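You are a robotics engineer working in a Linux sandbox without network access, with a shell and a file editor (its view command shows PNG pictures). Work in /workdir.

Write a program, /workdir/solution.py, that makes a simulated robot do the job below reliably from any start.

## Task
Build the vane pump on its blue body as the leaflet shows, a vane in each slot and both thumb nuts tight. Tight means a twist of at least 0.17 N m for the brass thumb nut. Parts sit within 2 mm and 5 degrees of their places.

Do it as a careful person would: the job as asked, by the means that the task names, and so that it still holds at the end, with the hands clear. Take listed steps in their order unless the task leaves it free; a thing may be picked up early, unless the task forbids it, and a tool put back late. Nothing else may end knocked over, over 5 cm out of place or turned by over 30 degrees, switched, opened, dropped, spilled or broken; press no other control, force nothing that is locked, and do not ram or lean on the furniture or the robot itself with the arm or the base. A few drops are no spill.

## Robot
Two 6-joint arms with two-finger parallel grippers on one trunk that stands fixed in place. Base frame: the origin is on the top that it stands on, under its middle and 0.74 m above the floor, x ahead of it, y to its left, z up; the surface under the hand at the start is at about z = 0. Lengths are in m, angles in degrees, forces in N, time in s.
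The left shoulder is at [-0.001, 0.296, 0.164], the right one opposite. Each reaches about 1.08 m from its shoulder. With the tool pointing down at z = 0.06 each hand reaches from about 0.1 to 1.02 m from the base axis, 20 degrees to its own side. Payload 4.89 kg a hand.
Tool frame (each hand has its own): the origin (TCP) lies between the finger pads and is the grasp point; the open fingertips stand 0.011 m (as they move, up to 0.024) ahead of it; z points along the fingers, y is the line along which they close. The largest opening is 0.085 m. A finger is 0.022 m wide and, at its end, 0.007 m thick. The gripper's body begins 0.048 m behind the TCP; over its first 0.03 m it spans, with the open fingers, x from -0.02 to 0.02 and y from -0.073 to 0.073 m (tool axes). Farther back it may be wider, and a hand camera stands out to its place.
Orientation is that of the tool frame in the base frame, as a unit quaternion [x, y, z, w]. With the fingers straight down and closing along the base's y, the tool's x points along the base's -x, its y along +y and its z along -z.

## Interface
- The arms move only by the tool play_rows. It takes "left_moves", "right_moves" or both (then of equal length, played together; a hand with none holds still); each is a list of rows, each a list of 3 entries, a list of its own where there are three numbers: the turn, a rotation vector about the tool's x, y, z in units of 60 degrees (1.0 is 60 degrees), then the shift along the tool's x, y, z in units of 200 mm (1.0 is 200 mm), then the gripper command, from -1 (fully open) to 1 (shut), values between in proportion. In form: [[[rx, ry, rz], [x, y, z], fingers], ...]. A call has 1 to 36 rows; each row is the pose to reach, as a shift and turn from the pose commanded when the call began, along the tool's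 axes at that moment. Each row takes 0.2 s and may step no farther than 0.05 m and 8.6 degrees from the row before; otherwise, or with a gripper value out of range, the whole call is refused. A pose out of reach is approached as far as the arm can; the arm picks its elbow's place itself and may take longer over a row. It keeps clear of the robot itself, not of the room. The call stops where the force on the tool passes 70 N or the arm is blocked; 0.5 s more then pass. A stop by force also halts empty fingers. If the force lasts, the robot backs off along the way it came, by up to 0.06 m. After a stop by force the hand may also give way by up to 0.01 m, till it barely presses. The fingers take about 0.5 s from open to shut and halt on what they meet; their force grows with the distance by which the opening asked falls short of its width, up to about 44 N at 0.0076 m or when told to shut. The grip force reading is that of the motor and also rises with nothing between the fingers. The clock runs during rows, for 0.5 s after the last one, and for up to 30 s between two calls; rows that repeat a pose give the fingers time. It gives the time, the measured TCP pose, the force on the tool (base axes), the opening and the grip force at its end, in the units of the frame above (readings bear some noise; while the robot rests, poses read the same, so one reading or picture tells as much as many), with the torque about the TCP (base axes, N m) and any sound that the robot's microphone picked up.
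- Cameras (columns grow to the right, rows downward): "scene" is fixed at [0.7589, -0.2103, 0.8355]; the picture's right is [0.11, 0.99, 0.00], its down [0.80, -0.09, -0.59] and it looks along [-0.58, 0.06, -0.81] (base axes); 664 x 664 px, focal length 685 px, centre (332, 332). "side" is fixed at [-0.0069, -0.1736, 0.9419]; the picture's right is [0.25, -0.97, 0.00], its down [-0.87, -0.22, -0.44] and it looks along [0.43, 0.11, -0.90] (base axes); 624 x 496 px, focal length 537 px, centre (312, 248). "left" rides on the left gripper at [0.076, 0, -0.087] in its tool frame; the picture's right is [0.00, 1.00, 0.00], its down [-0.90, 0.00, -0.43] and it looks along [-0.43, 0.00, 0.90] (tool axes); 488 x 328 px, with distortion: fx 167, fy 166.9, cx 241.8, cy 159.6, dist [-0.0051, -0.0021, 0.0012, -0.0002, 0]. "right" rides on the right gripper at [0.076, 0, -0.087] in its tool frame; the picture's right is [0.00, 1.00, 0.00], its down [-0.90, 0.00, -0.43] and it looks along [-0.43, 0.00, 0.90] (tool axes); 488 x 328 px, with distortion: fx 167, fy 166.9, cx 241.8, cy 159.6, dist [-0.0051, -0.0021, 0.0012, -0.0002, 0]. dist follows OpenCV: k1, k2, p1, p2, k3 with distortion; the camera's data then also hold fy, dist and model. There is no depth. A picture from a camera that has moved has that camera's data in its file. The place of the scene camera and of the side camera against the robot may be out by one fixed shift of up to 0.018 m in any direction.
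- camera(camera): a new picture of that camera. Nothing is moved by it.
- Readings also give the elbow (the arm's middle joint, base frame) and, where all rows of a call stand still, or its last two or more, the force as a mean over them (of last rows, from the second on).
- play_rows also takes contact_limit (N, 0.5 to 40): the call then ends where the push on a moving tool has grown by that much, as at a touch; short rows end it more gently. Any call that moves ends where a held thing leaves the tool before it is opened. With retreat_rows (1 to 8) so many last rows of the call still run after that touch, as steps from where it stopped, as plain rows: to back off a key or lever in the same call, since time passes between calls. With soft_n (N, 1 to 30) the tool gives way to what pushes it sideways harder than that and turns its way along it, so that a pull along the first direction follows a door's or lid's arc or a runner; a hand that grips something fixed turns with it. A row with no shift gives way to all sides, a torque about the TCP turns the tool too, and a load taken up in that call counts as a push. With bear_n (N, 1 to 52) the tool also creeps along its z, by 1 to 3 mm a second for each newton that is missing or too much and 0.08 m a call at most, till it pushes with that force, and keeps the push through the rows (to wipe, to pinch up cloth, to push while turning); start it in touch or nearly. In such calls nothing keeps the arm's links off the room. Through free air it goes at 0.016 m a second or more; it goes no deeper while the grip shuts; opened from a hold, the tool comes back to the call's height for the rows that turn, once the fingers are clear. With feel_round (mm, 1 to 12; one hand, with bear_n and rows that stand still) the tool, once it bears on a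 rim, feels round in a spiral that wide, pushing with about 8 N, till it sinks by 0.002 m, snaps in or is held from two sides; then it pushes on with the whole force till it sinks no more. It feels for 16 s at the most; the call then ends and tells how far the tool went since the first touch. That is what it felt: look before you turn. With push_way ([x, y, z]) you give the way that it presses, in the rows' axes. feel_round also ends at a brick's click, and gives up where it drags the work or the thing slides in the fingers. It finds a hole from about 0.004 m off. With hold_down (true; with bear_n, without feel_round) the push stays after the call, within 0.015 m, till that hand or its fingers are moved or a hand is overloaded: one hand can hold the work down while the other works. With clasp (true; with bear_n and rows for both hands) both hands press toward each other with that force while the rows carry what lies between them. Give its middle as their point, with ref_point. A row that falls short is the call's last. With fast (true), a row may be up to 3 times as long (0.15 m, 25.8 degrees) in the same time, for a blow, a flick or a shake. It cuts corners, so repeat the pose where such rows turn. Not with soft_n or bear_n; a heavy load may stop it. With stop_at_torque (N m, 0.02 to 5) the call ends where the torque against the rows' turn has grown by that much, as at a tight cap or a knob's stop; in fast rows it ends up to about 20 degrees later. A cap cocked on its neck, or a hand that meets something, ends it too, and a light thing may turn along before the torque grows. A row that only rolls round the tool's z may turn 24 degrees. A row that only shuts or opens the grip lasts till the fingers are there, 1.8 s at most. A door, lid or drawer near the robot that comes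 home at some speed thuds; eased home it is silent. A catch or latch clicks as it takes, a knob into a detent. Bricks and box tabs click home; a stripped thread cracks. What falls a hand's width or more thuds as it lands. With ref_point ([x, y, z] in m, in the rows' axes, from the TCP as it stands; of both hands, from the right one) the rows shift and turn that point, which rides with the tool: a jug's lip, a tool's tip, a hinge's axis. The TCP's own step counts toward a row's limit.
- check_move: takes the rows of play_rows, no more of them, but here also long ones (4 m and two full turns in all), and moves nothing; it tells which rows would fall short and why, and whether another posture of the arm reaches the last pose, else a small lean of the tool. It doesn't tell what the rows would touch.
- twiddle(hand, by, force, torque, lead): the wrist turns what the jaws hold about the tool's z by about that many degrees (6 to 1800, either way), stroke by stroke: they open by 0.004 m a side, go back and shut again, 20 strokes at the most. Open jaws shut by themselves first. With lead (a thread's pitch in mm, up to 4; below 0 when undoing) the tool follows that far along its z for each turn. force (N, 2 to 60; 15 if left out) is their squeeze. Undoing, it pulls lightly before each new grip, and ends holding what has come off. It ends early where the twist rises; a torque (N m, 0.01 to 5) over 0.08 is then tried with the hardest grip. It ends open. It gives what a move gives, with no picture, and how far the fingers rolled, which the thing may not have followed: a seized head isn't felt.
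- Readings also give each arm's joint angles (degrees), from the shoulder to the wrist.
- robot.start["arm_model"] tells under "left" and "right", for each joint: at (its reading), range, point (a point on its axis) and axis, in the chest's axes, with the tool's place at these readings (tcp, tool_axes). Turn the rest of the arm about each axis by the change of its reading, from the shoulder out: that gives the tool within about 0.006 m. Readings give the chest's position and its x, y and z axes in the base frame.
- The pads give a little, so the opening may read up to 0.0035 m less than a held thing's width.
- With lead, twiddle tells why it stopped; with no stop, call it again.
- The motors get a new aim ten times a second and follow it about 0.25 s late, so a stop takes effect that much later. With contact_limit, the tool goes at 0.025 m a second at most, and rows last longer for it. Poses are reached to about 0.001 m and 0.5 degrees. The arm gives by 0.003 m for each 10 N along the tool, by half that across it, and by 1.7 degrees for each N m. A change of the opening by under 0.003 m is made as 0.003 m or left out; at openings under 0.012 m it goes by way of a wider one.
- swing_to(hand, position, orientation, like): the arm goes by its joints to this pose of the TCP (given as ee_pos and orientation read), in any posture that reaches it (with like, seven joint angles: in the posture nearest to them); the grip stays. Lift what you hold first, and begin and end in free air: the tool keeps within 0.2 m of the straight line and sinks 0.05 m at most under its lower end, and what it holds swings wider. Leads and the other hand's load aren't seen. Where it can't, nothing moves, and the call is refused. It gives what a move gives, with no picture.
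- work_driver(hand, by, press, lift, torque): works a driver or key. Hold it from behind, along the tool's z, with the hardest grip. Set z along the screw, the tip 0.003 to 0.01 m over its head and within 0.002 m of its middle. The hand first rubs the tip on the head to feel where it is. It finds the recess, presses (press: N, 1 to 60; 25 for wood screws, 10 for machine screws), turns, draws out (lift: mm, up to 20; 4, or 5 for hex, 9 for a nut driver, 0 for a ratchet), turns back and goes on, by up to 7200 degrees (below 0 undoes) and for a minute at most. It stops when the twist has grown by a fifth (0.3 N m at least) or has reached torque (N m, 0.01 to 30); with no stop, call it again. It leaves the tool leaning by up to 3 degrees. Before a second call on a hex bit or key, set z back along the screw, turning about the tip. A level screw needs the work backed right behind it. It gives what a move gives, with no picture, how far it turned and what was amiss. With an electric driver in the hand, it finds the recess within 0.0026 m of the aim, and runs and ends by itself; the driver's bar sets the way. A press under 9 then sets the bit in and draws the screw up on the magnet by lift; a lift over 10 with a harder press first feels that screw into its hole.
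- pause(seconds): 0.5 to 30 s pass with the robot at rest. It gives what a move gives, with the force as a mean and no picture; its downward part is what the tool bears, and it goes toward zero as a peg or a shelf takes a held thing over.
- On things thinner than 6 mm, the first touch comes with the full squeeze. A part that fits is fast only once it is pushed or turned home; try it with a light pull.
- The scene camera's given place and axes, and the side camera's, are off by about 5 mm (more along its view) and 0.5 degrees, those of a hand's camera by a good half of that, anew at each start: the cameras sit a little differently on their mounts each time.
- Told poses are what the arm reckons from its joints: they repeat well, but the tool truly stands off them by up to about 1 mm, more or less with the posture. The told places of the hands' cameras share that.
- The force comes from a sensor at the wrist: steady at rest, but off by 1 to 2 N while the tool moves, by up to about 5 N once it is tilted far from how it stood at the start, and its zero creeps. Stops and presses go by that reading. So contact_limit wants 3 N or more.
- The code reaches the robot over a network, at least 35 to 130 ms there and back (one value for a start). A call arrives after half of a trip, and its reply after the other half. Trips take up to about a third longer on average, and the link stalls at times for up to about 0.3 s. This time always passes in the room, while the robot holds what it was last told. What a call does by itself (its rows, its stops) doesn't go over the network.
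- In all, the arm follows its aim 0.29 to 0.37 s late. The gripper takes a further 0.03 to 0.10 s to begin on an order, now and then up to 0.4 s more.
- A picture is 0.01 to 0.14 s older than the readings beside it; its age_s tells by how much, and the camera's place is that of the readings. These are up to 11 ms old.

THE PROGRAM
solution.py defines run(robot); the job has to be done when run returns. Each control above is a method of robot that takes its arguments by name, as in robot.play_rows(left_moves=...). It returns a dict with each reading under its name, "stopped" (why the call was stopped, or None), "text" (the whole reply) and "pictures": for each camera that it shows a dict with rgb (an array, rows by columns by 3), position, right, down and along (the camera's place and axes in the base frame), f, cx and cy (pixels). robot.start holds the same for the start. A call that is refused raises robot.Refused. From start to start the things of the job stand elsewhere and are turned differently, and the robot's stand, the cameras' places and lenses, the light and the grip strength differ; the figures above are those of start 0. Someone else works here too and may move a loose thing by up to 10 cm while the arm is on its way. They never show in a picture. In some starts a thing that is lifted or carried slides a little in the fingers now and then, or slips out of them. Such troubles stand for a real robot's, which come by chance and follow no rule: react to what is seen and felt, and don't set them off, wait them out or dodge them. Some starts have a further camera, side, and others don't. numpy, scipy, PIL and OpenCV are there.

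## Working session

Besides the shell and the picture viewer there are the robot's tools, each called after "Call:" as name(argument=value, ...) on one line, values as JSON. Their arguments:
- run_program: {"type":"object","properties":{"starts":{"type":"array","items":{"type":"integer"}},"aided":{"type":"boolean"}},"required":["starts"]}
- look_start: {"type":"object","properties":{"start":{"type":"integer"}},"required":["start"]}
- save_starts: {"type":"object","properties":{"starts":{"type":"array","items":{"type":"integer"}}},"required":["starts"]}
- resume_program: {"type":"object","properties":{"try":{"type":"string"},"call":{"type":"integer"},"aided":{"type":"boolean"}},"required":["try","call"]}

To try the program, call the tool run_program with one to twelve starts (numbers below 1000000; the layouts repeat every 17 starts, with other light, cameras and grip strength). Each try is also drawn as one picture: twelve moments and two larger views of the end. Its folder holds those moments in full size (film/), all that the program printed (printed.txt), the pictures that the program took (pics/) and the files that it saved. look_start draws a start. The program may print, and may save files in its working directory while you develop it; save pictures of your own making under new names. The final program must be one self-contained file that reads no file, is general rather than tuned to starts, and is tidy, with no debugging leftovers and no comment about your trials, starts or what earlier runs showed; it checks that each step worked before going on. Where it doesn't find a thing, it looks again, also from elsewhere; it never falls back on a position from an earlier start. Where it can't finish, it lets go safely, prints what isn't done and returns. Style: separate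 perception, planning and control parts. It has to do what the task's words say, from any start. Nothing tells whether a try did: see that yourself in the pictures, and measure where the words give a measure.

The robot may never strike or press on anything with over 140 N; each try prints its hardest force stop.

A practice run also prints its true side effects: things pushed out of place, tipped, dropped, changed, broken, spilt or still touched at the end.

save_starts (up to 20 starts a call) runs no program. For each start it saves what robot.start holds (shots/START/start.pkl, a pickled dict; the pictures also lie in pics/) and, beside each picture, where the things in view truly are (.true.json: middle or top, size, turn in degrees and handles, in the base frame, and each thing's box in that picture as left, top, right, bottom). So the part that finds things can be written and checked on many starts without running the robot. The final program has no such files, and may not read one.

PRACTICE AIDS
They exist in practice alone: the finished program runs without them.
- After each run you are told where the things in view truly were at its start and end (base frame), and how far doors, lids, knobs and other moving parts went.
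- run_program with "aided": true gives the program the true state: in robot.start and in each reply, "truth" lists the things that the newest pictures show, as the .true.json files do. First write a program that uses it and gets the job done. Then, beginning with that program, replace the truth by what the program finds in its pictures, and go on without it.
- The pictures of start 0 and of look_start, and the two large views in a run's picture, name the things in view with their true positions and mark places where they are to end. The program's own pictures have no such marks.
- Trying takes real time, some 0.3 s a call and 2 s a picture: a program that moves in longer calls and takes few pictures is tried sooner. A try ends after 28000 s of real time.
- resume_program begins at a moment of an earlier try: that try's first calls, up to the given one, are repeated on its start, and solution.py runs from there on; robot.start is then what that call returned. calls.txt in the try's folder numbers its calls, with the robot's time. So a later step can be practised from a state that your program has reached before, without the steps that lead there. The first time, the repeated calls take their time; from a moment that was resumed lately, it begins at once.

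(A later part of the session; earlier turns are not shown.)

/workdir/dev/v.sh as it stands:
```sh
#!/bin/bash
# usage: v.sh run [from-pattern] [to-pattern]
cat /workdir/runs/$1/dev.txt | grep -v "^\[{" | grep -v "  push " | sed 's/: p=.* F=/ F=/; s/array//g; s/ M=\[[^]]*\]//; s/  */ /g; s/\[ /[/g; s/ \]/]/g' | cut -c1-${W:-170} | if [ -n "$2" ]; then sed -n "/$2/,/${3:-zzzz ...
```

```bash
cd /workdir/dev && W=330 ./v.sh 030_start5 | grep -v "   check" | head -70
```

```text
calibrated left 6 [290.4 55.42 0.] [-89.97 0. 0.] 0.74 [1.6823 2.4549 4.094 0.001 0.0002 0.0054]
kit [('[254.47 -138.02 0.] [-81.79 0. 0.]', np.float64(0.66)), ('[201.1 -145.72 0.] [98.34 0. 0.]', 0.39)]
found rotor [(([182., 288.]), 0.82), (([253., -433.]), 0.32), (([252., -414.]), 0.32)]
found cover [(([343., 251.]), 0.8), (([142., 28.]), np.float64(0.34)), (([167., 23.]), 0.32)]
found cam ring [(([151., 35.]), 0.77), (([251., -438.]), 0.28), (([178., 39.]), 0.26)]
found thumb nut [(([385., 20.]), 0.81), (([312., -268.]), 0.81), (([345., -330.]), 0.42)]
found thumb nut [(([312., -268.]), 0.81), (([345., -330.]), 0.42), (([344., -419.]), 0.4)]
calibrated right 6 [289.67 53.49 0.] [-89.98 0. 0.] 0.8 [0.3196 3.568 -1.8605 -0.0023 -0.0021 -0.0015]
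== dowel 1 
 plan right grasp [0. 0. 58.47] [150. -0. 0.] w 7.8 goal [332.52 69.1 26.] [-89.98 0. 0.] drop 0 leans 0 0
 located 25 [253.43 -140.65 0.] [-81.84 0. 0.] 0.66 455 T d=[0.8 1.5 0.] yaw=-0 tilt=0
 located 26 [253.45 -140.58 0.] [-81.86 0. 0.] 0.64 439 T d=[0.8 1.4 0.] yaw=-0 tilt=0
 166.5 r shut F=[1.1 0.1 -0.4] w=8.0 g=42.9 
 in hand 27 T d=[0.4 1.3 0.] yaw=-0 tilt=0
DROPPED dowel 1 0.09
 174.3 r TROUBLE injected drop F=[0.5 -0.5 -0.3] w=0.0 g=34.2 
== dowel 1 recover
 177.1 r opened F=[0.7 -0.4 -0.5] w=24.1 g=0.0 
 stock [286. -87.] [28, 29, 30]
 holder [253.56 -140.46 0.] [-81.81 0. 0.] 0.71
 check dowel [300. -182.] 0.51 108
 check shaft [293. -135.] 0.46 298
 check vane [239. -94.] 0.59 141
 check vane [246. -142.] 0.66 139
 check vane [252. -189.] 0.72 127
 check vane [201. -100.] 0.71 141
 check vane [208. -147.] 0.81 94
 slot dowel [287. -86.] 0.04 159
 last dowel [287. -86.] 0.04 159
 fits dowel [28, 29, 30] [([288, -79, 38], 0, np.float64(0.28), 178), ([230, 24, 32], 0, np.float64(0.22), 118), ([156, -21, 24], 0, np.float64(0.22), 93), ([305, 33, 44], 90, np.float64(0.21), 68)] T [([289, -78, 38], 0), ([300, -181, 29], 0)]
 fits dowel [31, 32, 33] [([288, -79, 38], 0, np.float64(0.27), 177), ([288, -79, 38], 1, np.float64(0.24), 177)] T [([289, -78, 38], 0), ([300, -181, 29], 0)]
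 plan right grasp [0. 0. 58.47] [150. -0. 0.] w 7.8 goal [332.52 69.1 26.] [-89.98 0. 0.] drop 0 leans 0 0
 located 34 [253.23 -140.37 0.] [-81.93 0. 0.] 0.77 397 T d=[0.4 1.3 0.] yaw=-0 tilt=0
 located 35 [253.12 -140.29 0.] [-81.9 0. 0.] 0.7 351 T d=[0.5 1.2 0.] yaw=-0 tilt=0
 240.2 r shut F=[0.3 0. 0.4] w=8.0 g=42.8 
 in hand 36 T d=[0.9 1.1 -0.2] yaw=-0 tilt=0
 in hand 37 T d=[-0.1 1. -0.] yaw=-0 tilt=0
 before entry False [0.38 0.45 15.99] [0.2 -0.25 0.08]
 257.7 r inserted foot [0.13 0.35 11.69] [0.1 -0.31 -0.02] F=[0.1 1.1 0.3] w=8.0 g=43.3 
 275.1 r opened F=[0.7 0.8 -0.5] w=23.1 g=0.1 
 312.5 r pressed, proud -1.08 F=[0.2 0.9 0.5] w=0.0 g=32.8 
 inspected 38 [0.1 -0.12 0.] [-0. 0. 0.] 0.56 26 T d=[0.5 1.9 0.] yaw=-0 tilt=1
== dowel 2 
 stock [286. -87.] [39, 40, 41]
 holder [253.38 -140.62 0.] [-81.92 0. 0.] 0.73
 check shaft [293. -135.] 0.46 297
 check vane [239. -94.] 0.6 141
 check vane [245. -142.] 0.68 139
 check vane [252. -189.] 0.73 127
 check vane [201. -100.] 0.76 141
 check vane [208. -147.] 0.81 94
 slot dowel [287. -87.] 0.03 159
 slot dowel [300. -182.] 0.06 102
 last dowel [287. -87.] 0.04 159
 fits dowel [39, 40, 41] [([265, -11, 4], 88, np.float64(0.49), 110), ([288, -80, 38], 0, np.float64(0.28), 178), ([229, 25, 32], 0, np.float64(0.24), 118), ([156, -21, 24], 0, np.float64(0.22), 94)] T [([289, -78, 38], 0), ([333, 71, 50], 1)]
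 fits dowel [42, 43, 44] [([262, -9, 4], 90, 0.54, 78), ([286, -9, 4], 90, 0.47, 70), ([285, 3, 44], 90, np.float64(0.11), 104), ([259, 20, 64], 0, np.float64(0.11), 74)] T [([289, -78, 38], 0), ([333, 71, 50], 1)]
 => [238.17 -9.03 3.72] [-0.21 90. 0.] T d=[26.8 -68.9 34.3] yaw=0 tilt=0
 pinches {'left': 0, 'right': 0} spots 8
 pinches {'left': 0, 'right': 0} spots 8
 366.2 r TROUBLE the dowel is out of reach F=[0.2 0.6 -0.2] w=85.1 g=0.1 
== dowel 2 recover
 stock [262. -9.] [45, 46, 47]
 holder [253.68 -140.79 0.] [-81.99 0. 0.] 0.74
 check vane [239. -94.] 0.7 140
 check vane [201. -100.] 0.7 92
 slot dowel [284. -87.] 0.05 149
 slot dowel [300. -183.] 0.0 0
 fits dowel [45, 46, 47] [([289, -80, 38], 0, np.float64(0.5), 178), ([272, 55, 44], 90, np.float64(0.24), 170), ([150, -23, 4], 90, 0.21, 159), ([272, 55, 45], 86, np.float64(0.2), 170)] T [([289, -78, 38], 0), ([333, 71, 50], 1)]
 fits dowel [48, 49, 50] [([288, -80, 38], 0, np.float64(0.27), 177), ([288, -79, 36], 1, np.float64(0.21), 165)] T [([289, -78, 38], 0), ([333, 71, 50], 1)]
 stock [262. -9.] [51, 52, 53]
```

```bash
cd /workdir/dev && sed -i 's/s\/array\/\/g;/s\/array\/\/g; s\/np.float64\/\/g;/' v.sh && W=300 ./v.sh 030_start5 | grep -E "=> |TROUBLE|stock" | awk '{printf "%s | ", $0; if (/TROUBLE/) print ""}' | cut -c1-520 | head -16; grep -n -B4 -m1 "fell behind" ../runs/030_start5/dev.txt | cut -c1-400; awk '{print $4}' ../runs/030_start5/calls.txt | sort | uniq -c
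```

```text
 174.3 r TROUBLE injected drop F=[0.5 -0.5 -0.3] w=0.0 g=34.2  | 
 stock [286. -87.] [28, 29, 30] |  stock [286. -87.] [39, 40, 41] |  => [238.17 -9.03 3.72] [-0.21 90. 0.] T d=[26.8 -68.9 34.3] yaw=0 tilt=0 |  366.2 r TROUBLE the dowel is out of reach F=[0.2 0.6 -0.2] w=85.1 g=0.1  | 
 stock [262. -9.] [45, 46, 47] |  stock [262. -9.] [51, 52, 53] |  stock [280. -97.] [60, 61, 62] |  stock [130. 53.] [72, 73, 74] |  => [-20.72 28. 3.72] [-0.47 90. 0.] T d=[285.7 -105.8 34.3] yaw=0 tilt=0 |  771.2 r TROUBLE the dowel is out of reach F=[1.2 0.5 -0.3] w=85.1 g=0.0  | 
 stock [3. 28.] [82, 83] |  => [-6.2 9.73 3.72] [-0.05 90. 0.] T d=[271.2 -87.7 34.3] yaw=0 tilt=0 |  923.9 r TROUBLE the dowel is out of reach F=[1.2 0.2 -0.1] w=85.1 g=0.1  | 
 stock [18. 10.] [88, 89] |  => [-141.27 -33.52 3.72] [-0.68 90. 0.] T d=[406.3 -44.2 34.3] yaw=-0 tilt=0 |  1061.0 r TROUBLE the dowel is out of reach F=[0.1 0.4 0.5] w=85.1 g=0.1  | 
 stock [-117. -34.] [] |  stock [-117. -34.] [] |  stock [130. -95.] [90, 91, 92] |  => [-52.18 -12.98 3.72] [0.13 90. 0.] T d=[317.2 -65.1 34.3] yaw=-0 tilt=0 |  1260.3 r TROUBLE the dowel is out of reach F=[0.1 0.8 -0.1] w=85.1 g=0.1  | 
 stock [-28. -13.] [98] |  stock [-28. -13.] [100] |  stock [130. 55.] [101, 102, 103] |  stock [130. -95.] [109, 110, 111] |  => [-56.17 -13.84 3.72] [1.12 90. 0.] T d=[321.2 -64.6 34.3] yaw=-0 tilt=0 |  1567.1 r TROUBLE the dowel is out of reach F=[0.5 1. 1.] w=85.1 g=0.1  | 
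 stock [-32. -13.] [118] |  stock [-32. -13.] [120] |  stock [130. 55.] [121, 122, 123] |  => [-32.38 25.81 3.72] [0.43 90. 0.] T d=[297.4 -104. 34.3] yaw=-0 tilt=0 |  1789.0 r TROUBLE the dowel is out of reach F=[0.1 0.5 0.] w=85.1 g=0.1  | 
 stock [-8. 26.] [129, 130] |  => [-93.16 -0.46 3.72] [0.59 90. 0.] T d=[358.2 -77.8 34.3] yaw=0 tilt=0 |  1954.3 r TROUBLE the dowel is out of reach F=[0.9 0.8 -0.6] w=85.1 g=0.1  | 
 stock [-69. -0.] [] |  stock [-69. -0.] [] |  stock [130. 55.] [133, 134, 135] |  => [-49.4 4.95 3.72] [-0.62 90. 0.] T d=[314.4 -82.7 34.3] yaw=-0 tilt=0 |  2144.3 r TROUBLE the dowel is out of reach F=[0. 0.3 -0.5] w=85.1 g=0.1  | 
 stock [-25. 5.] [141] |  stock [-25. 5.] [143] |  stock [130. 55.] [144, 145, 146] |  => [-49.33 4.99 3.72] [-0.41 90. 0.] T d=[314.3 -82.8 34.3] yaw=0 tilt=0 |  2383.0 r TROUBLE the dowel is out of reach F=[0.5 0.9 -0.7] w=85.1 g=0.0  | 
 stock [-25. 5.] [154] |  stock [-25. 5.] [156] |  stock [130. 55.] [157, 158, 159] |  stock [130. -95.] [168, 169, 170] |  => [-28.78 -34.73 3.72] [19.95 90. 0.] T d=[295.2 -51.5 34.3] yaw=0 tilt=0 |  2723.7 r TROUBLE the dowel is out of reach F=[0.1 0.4 -0.3] w=85.1 g=0.0  | 
 stock [-6. -27.] [175, 176] |  => [-102.18 63.61 0.] [-0.02 0. 0.] T d=[391.2 -141.6 14.] yaw=0 tilt=0 |  2907.5 r TROUBLE the dowel is out of reach F=[-0.5 0.8 0.] w=85.1 g=0.1  | 
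 stock [-102. 64.] [178] |  stock [-102. 64.] [179, 180, 181] |  => [-1.72 20.86 3.72] [7.88 90. 0.] T d=[266.9 -102.2 34.3] yaw=0 tilt=0 |  2998.5 l TROUBLE the left arm fell behind on its way F=[0.1 1.3 -2.1] w=85.1 g=0.0 ["left hand out of reach, approached as far as the arm can: row 4 (row 4: the arm would meet the robot's body; short by 0.023 m and 7.0 degrees)"] | 
 3005.1 l TROUBLE the left arm fell behind on its way F=[0.2 2.1 -1.3] w=85.1 g=0.0 ["left hand out of reach, approached as far as the arm can: row 4 (row 4: the arm would meet the robot's body; short by 0.022 m and 7.0 degrees)"] | 
 3011.8 l TROUBLE the left arm fell behind on its way F=[-0.1 0.9 -1.1] w=85.1 g=0.1 ["left hand out of reach, approached as far as the arm can: row 4 (row 4: the arm would meet the robot's body; short by 0.023 m and 7.0 degrees)"] | 
295-   last dowel [-101.   62.] 0.04 178
296-   fits dowel [179, 180, 181] [([22, 24, 4], 90, 0.46, 112), ([18, 14, 4], 90, 0.33, 114), ([30, 25, 4], 90, 0.38, 112), ([33, 14, 4], 90, 0.36, 113)] T [([289, -78, 38], 0), ([333, 71, 50], 1)]
297-   =>  [-1.72 20.86  3.72] [ 7.88 90.    0.  ] T d=[ 266.9 -102.2   34.3] yaw=0 tilt=0
298-  pinches {'left': 33, 'right': 36} spots 7
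299: 2998.5 l TROUBLE the left arm fell behind on its way: p=[-53.42  69.68 198.06] yaw=156.35 F=[ 0.1  1.3 -2.1] M=[-0.19  0.03  0.  ] w=85.1 g=0.0 ["left hand out of reach, approached as far as the arm can: row 4 (row 4: the arm would meet the robot's body; short by 0.023 m and 7.0 degrees)"]
    194 camera
   5559 check_move
    603 play_rows
```

View /workdir/runs/030_start5/film.png

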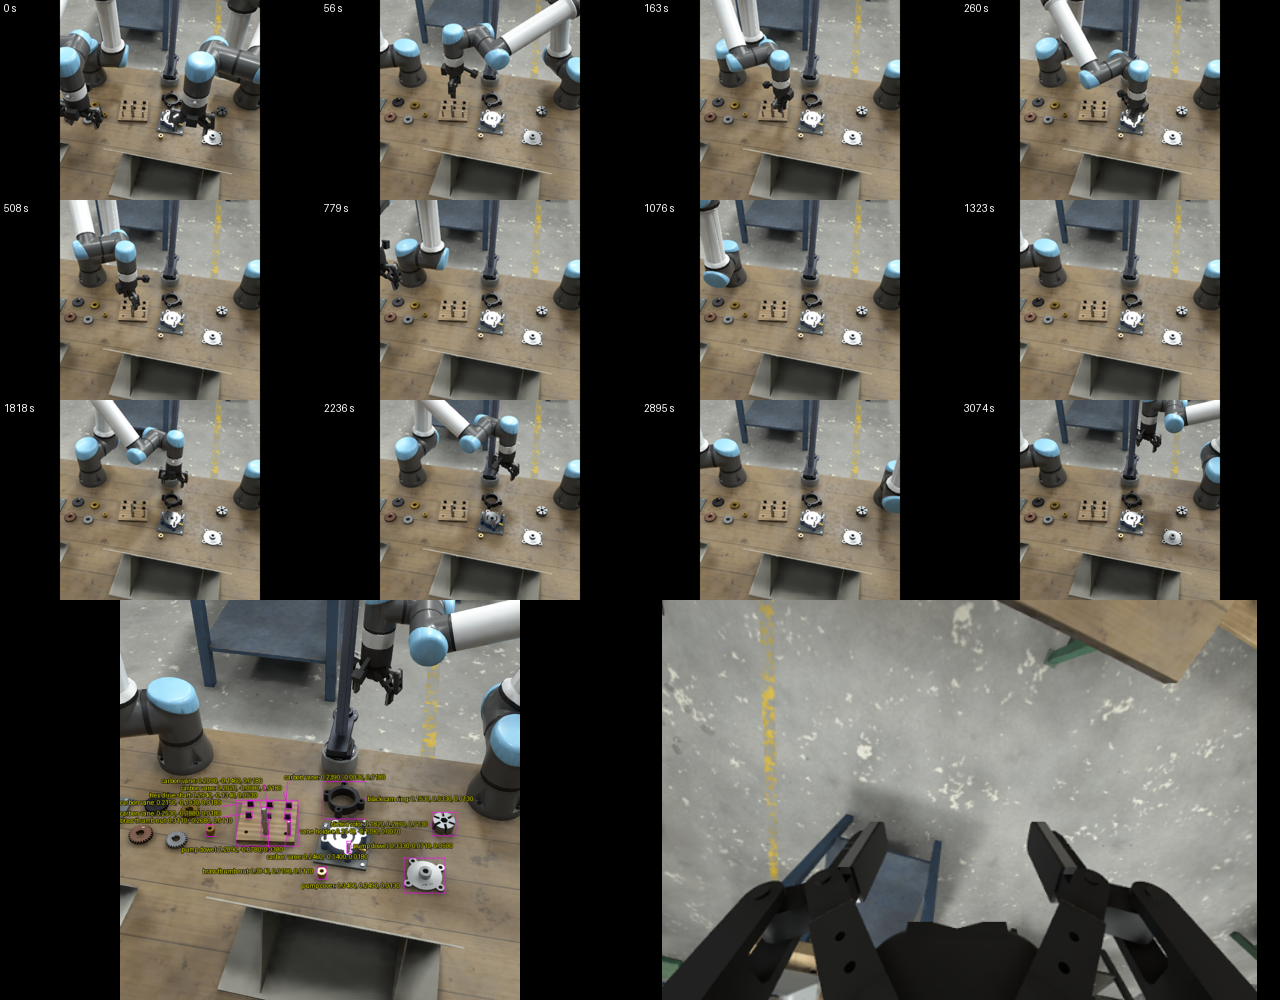

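```bash
cd /workdir/dev && wc -l p*.py && cat p1_shapes.py
```

```text
  311 p1_shapes.py
  353 p2_vision.py
  261 p3_control.py
  318 p4_planning.py
  615 p5_job.py
   82 proto.py
   10 proto2.py
   11 proto3.py
   32 proto4.py
   78 protolib.py
 2071 total
"""Builds the vane pump: dowels, shaft, cam ring, rotor, vanes, cover and thumb nuts, in the leaflet's order.

Lengths are in mm and angles in degrees; poses are 4 x 4 matrices in the base frame.
The parts are GEOMETRY (shapes), PERCEPTION (pictures to poses), CONTROL (the hands),
PLANNING (grasps, ways and the choice of hand) and THE JOB (the steps with their checks).
"""
import copy
import functools
import itertools
from dataclasses import dataclass, field

import cv2
import numpy as np
from scipy import fft
from scipy.spatial import ConvexHull
from scipy.spatial.transform import Rotation

# ====================================================================================== GEOMETRY

EDGE_SPACING = 1.8
ORIGIN = np.eye(4)


def pose(x=0.0, y=0.0, z=0.0, yaw=0.0, pitch=0.0, roll=0.0):
    result = np.eye(4)
    result[:3, :3] = Rotation.from_euler("ZYX", [yaw, pitch, roll], degrees=True).as_matrix()
    result[:3, 3] = x, y, z
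    return result


def shifted(frame, x=0.0, y=0.0, z=0.0):
    return pose(x, y, z) @ frame


def at_height(frame, z):
    return shifted(frame, z=z - frame[2, 3])


def inverse(frame):
    return np.linalg.inv(frame)


def transform(frame, points):
    return np.asarray(points, float) @ frame[:3, :3].T + frame[:3, 3]


def place_of(frame):
    return frame[:3, 3].copy()


def spot_of(frame):
    return frame[:2, 3].copy()


def yaw_of(frame):
    return float(np.degrees(np.arctan2(frame[1, 0], frame[0, 0])))


def turn_of(frame):
    return Rotation.from_matrix(frame[:3, :3]).as_rotvec(degrees=True)


def tilt_of(frame):
    return float(np.degrees(np.arccos(np.clip(frame[2, 2], -1, 1))))


def wrapped(angle, period=360.0):
    return (angle + period / 2) % period - period / 2


def polar(radius, angle):
    return radius * np.array([np.cos(np.radians(angle)), np.sin(np.radians(angle))])


def length(vector):
    return float(np.linalg.norm(vector))


def apart(one, other):
    """How far two spots or poses lie from each other, seen from above."""
    return length(np.subtract(*(item[:2, 3] if np.ndim(item) == 2 else item[:2] for item in (one, other))))


def left_of(vectors):
    return np.stack([-vectors[..., 1], vectors[..., 0]], -1)


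class Disc:
    def __init__(self, radius, centre=(0.0, 0.0)):
        self.radius, self.centre = radius, np.array(centre, float)

    def distance(self, xy):
        return np.hypot(xy[..., 0] - self.centre[0], xy[..., 1] - self.centre[1]) - self.radius

    def rim(self, start=0.0, end=360.0):
        count = max(4, int(np.radians(end - start) * self.radius / min(EDGE_SPACING, self.radius / 2.5)))
        normals = polar(1.0, start + (np.arange(count) + 0.5) / count * (end - start)).T
        return self.centre + self.radius * normals, left_of(normals)

    def uprights(self, eye):
        away = eye[:2] - self.centre
        if length(away) <= self.radius:
            return np.zeros((0, 2))
        bearing = np.degrees(np.arctan2(away[1], away[0]))
        half = np.degrees(np.arccos(self.radius / length(away)))
        return self.centre + polar(self.radius, bearing + np.array([-half, half])).T


class Polygon:
    """A convex outline with its corners in counter-clockwise order."""

    def __init__(self, corners):
        self.corners = np.array(corners, float)
        self.sides = np.roll(self.corners, -1, 0) - self.corners
        self.normals = -left_of(self.sides) / np.linalg.norm(self.sides, axis=1, keepdims=True)

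    def distance(self, xy):
        return (xy @ self.normals.T - (self.corners * self.normals).sum(1)).max(-1)

    def rim(self):
        points, tangents = [], []
        for corner, side in zip(self.corners, self.sides):
            span = length(side)
            count = max(3, int(span / (EDGE_SPACING if span < 60 else 2 * EDGE_SPACING)))
            points.append(corner + np.linspace(1.2 / span, 1 - 1.2 / span, count)[:, None] * side)
            tangents.append(np.tile(side / span, (count, 1)))
        return np.vstack(points), np.vstack(tangents)

    def uprights(self, eye):
        return self.corners


def rectangle(size_x, size_y, centre=(0.0, 0.0), angle=0.0):
    corners = np.array([[1, 1], [-1, 1], [-1, -1], [1, -1]]) * [size_x / 2, size_y / 2]
    return Polygon(corners @ pose(yaw=angle)[:2, :2].T + centre)


def hexagon(across_flats, centre=(0.0, 0.0)):
    return Polygon(polar(across_flats / np.sqrt(3), 30 + 60 * np.arange(6)).T + centre)


class Prism:
    """Outlines less holes, drawn up between two heights. Marks are further lines on its top."""

    def __init__(self, low, high, outlines, holes=(), marks=(), rims=(0.5, 1.0), sides=0.7):
        self.low, self.high, self.outlines, self.holes = low, high, list(outlines), list(holes)
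        self.side_weight = sides
        points, tangents = (np.vstack(part) for part in zip(*(s.rim() for s in self.outlines + self.holes)))
        on_rim = abs(self.distance(points)) < 0.01
        points, tangents = points[on_rim], tangents[on_rim]
        self.centre = (points.min(0) + points.max(0)) / 2
        self.radius = np.linalg.norm(points - self.centre, axis=1).max() + 1.5
        lines = [(points, tangents, low, rims[0]), (points, tangents, high, rims[1])]
        lines += [(*mark, high, 1.0) for mark in marks]
        self.rims = np.vstack([np.c_[p, np.full(len(p), z), t, np.zeros(len(p)), np.full(len(p), weight)]
                               for p, t, z, weight in lines])

    def distance(self, xy):
        return np.max([np.min([s.distance(xy) for s in self.outlines], 0)] + [-h.distance(xy) for h in self.holes], 0)

    def points(self):
        """Points on its rims and, more thinly, on the walls between them."""
        foot = self.rims[self.rims[:, 2] == self.low, :3]
        walls = [foot[::3] + [0, 0, rise] for rise in np.arange(10, self.high - self.low - 4, 10)]
        return np.vstack([self.rims[:, :3], *walls])

    def edges(self, eye):
        """Rows of point, tangent and weight for the rims and for the upright edges seen from the eye."""
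        feet = np.vstack([s.uprights(eye) for s in self.outlines + self.holes])
        feet = feet[abs(self.distance(feet)) < 0.01]
        heights = np.arange(self.low + 1.5, self.high - 1.0, 1.3 * EDGE_SPACING)
        uprights = [[*foot, z, 0, 0, 1, self.side_weight] for foot in feet for z in heights]
        return np.vstack([self.rims, np.reshape(uprights, (-1, 7))])

    def hides(self, points, eye, margin):
        ray = eye - points
        rise = np.where(abs(ray[:, 2]) < 1e-6, 1e-6, ray[:, 2])
        levels = np.array([[self.low - margin], [self.high + margin]])
        crossings = np.sort((levels - points[:, 2]) / rise, axis=0)
        run = np.maximum(np.linalg.norm(ray[:, :2], axis=1), 1e-6)
        nearest = ((self.centre - points[:, :2]) * ray[:, :2]).sum(1) / run ** 2
        miss = np.linalg.norm(points[:, :2] + nearest[:, None] * ray[:, :2] - self.centre, axis=1)
        half = np.sqrt(np.maximum((self.radius + margin) ** 2 - miss ** 2, 0)) / run
        clear = (max(margin, 0) * 2) / np.linalg.norm(ray, axis=1)
        first = np.max([crossings[0], nearest - half, clear], 0)
        last = np.min([crossings[1], nearest + half, np.ones(len(points))], 0)
        hidden = last > first
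        steps = first[hidden, None] + np.linspace(0, 1, 12) ** 1.5 * (last - first)[hidden, None]
        samples = points[hidden, None, :2] + steps[..., None] * ray[hidden, None, :2]
        hidden[hidden] = self.distance(samples).min(1) < margin
        return hidden


class Solid:
    def __init__(self, *prisms):
        self.prisms = prisms
        self.height = max(prism.high for prism in prisms)
        self.points = np.vstack([prism.points() for prism in prisms])
        self.middle = np.array([0, 0, self.height / 2])
        self.radius = float(np.linalg.norm(self.points[:, :2], axis=1).max())

    def core(self):
        """Points all through its inside."""
        step = 1.0 if self.radius < 20 else 3.0
        across = np.arange(-round(self.radius / step), round(self.radius / step) + 1) * step
        grid = np.stack(np.meshgrid(across, across, np.arange(1.2, self.height, step)), -1).reshape(-1, 3)
        return grid[self.distance(grid) < -1.1]

    def upper_side(self, place):
        """Points just under the faces that look upward at this pose."""
        upper = self.core[self.distance(self.core + (2.6 if self.radius < 20 else 7.0) * place[2, :3]) > 0]
        return upper[::len(upper) // 150 + 1]

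    def hides(self, points, eye, margin):
        return np.any([prism.hides(points, eye, margin) for prism in self.prisms], 0)

    def distance(self, points):
        return np.min([np.max([p.distance(points[:, :2]), points[:, 2] - p.high, p.low - points[:, 2]], 0)
                       for p in self.prisms], 0)

    def edges(self, eye, faint=False):
        rows = np.vstack([prism.edges(eye) for prism in self.prisms])
        rows = rows[(rows[:, 6] > 0) | faint]
        return rows[~self.hides(rows[:, :3], eye, -0.15)]

    def flipped(self, place):
        """The pose in which it takes up the same room with its ends changed over."""
        return place @ pose(z=self.height, pitch=180)

    def resting(self, turn):
        """Its pose on the bench when turned this way, with its middle over the origin."""
        return shifted(turn, *-transform(turn, self.middle)[:2], -transform(turn, self.points)[:, 2].min())


# The parts, each in a frame with its origin in the middle of its foot.
EAR_CIRCLE = 45.6
STUDS = [polar(EAR_CIRCLE, angle) for angle in (20, 200)]
DOWEL_HOLES = [polar(EAR_CIRCLE, angle) for angle in (110, 305)]
PLATE_TOP, BODY_TOP, RING_TOP, COVER_TOP, STUD_TOP = 7.5, 40.0, 66.0, 75.0, 85.8
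DOWEL_FOOT, SHAFT_FOOT, VANE_CIRCLE, CHAMFER = 26.0, 8.0, 20.2, 0.6
FLANGE = [Disc(39.9)] + [Disc(9.25, ear) for ear in STUDS + DOWEL_HOLES]
EAR_HOLES = [Disc(4.35, ear) for ear in STUDS + DOWEL_HOLES]
PORTS = [Disc(radius).rim(angle - 34, angle + 34) for radius in (20.5, 25.4) for angle in (0, 180)]
BOLTS = [Disc(5.0, (x, y)) for x in (-52.6, 52.6) for y in (-52.6, 52.6)]
FITTINGS = [rectangle(22, 12, polar(49, angle), angle) for angle in (160, 250)]

BODY = Solid(
    Prism(0, PLATE_TOP, [rectangle(121.2, 121.2)], rims=(0, 0.6), sides=0),
    Prism(PLATE_TOP, PLATE_TOP + 4, BOLTS, rims=(0, 0.2), sides=0),
    Prism(15, 27, FITTINGS, rims=(0, 0), sides=0),
    Prism(PLATE_TOP, BODY_TOP - CHAMFER, FLANGE, [Disc(7.05)] + [Disc(4.0, hole) for hole in DOWEL_HOLES], PORTS,
          rims=(0, 1), sides=0),
    *[Prism(BODY_TOP, STUD_TOP - CHAMFER / 2, [Disc(3.3, stud)], rims=(0, 0.3), sides=0.4) for stud in STUDS])
RING = Solid(Prism(0, 26.0, FLANGE, [Disc(31.4, (0, 3.3))] + EAR_HOLES))
COVER = Solid(Prism(0, 8.5, FLANGE, EAR_HOLES, rims=(0.3, 1)),
              Prism(8.5, 24.8, [Disc(13.4)], [Disc(6.45)], rims=(0, 1), sides=0.3))
SLOTS = [rectangle(20, 5.9, polar(22, angle), angle) for angle in range(0, 360, 60)]
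ROTOR = Solid(Prism(0, 26.0, [Disc(26.7)], [hexagon(15.5)] + SLOTS, rims=(0.3, 1), sides=0.4))
NUT = Solid(Prism(0, 8, [Disc(7.8)], [Disc(4.5)], rims=(0.6, 0), sides=0.6),
            Prism(8, 20.9, [Disc(10.6)], [Disc(4.5)], rims=(0.4, 1)))
DOWEL = Solid(Prism(0, 48, [Disc(3.8)], rims=(0.5, 1), sides=1))
SHAFT = Solid(Prism(0, 30, [Disc(6.6)], rims=(0.5, 0), sides=1),
              Prism(30, 58.5, [hexagon(15.0)], rims=(0.3, 0.7), sides=0.7),
              Prism(58.5, 96, [Disc(6.1)], rims=(0, 1), sides=1))
VANE = Solid(Prism(0, 26, [rectangle(14.8, 4.9)], rims=(1, 1), sides=1))

# The wooden holder, with the places of what stands in it.
HOLDER_FLOOR, HOLDER_TOP = 5.0, 14.0
HOLDER_DOWELS = [pose(x, 40, HOLDER_FLOOR) for x in (-48, 48)]
HOLDER_SHAFT = pose(0, 40, HOLDER_FLOOR)
HOLDER_VANES = [pose(x, y, HOLDER_FLOOR) for y in (-8, -46) for x in (-48, 0, 48)]
HOLDER = Solid(Prism(0, HOLDER_TOP, [rectangle(140, 130)],
                     [rectangle(16, 6, place_of(p)[:2]) for p in HOLDER_VANES]
                     + [Disc(4.5, place_of(p)[:2]) for p in HOLDER_DOWELS] + [Disc(7.3, place_of(HOLDER_SHAFT)[:2])],
                     rims=(0.3, 0.6), sides=0.3))


def fingertips(opening):
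    """How far the fingertips stand ahead of the TCP at this opening."""
    return np.sqrt(57.5 ** 2 - (opening / 2 - 5.7) ** 2) - 33.0


def box_corners(x, y, z):
    return np.array(list(itertools.product(x, y, z)), float)


def gripper_hulls(opening):
    """Convex pieces of the gripper in the tool frame, each as its corner points."""
    half, tip = opening / 2, fingertips(opening)
    finger = [
        box_corners((-11, 11), (half, half + 7.5), (tip - 38, tip)),
        np.vstack([box_corners((-8, 8), (half + 5, half + 12), (tip - 8,)),
                   box_corners((-13.5, 13.5), (half + 2, half + 16), (tip - 36, tip - 50))]),
        np.vstack([box_corners((-19.5, 19.5), (half + 1.5, half + 13), (tip - 38, tip - 50)),
                   box_corners((-19.5, 19.5), (7, 20), (-82,))]),
        np.vstack([box_corners((-13.5, 13.5), (half + 10, half + 31), (tip - 46, tip - 56)),
                   box_corners((-13.5, 13.5), (half / 6 + 50, half / 6 + 66), (-78,))]),
    ]
    palm = np.vstack([box_corners((-20, 20), (-18, 18), (-48.5,)), box_corners((-33, 33), (-35, 35), (-85, -110))])
    return finger + [piece * [1, -1, 1] for piece in finger] + [palm]


CAMERA_HOUSING = box_corners((30, 104), (-24, 24), (-76, -125))


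@functools.lru_cache(maxsize=None)
def gripper_shape(opening):
    """The corners of the gripper with its camera, and the planes of its convex pieces."""
    pieces = gripper_hulls(opening) + [CAMERA_HOUSING]
    return np.vstack(pieces), [np.unique(ConvexHull(piece).equations.round(6), axis=0) for piece in pieces]
```

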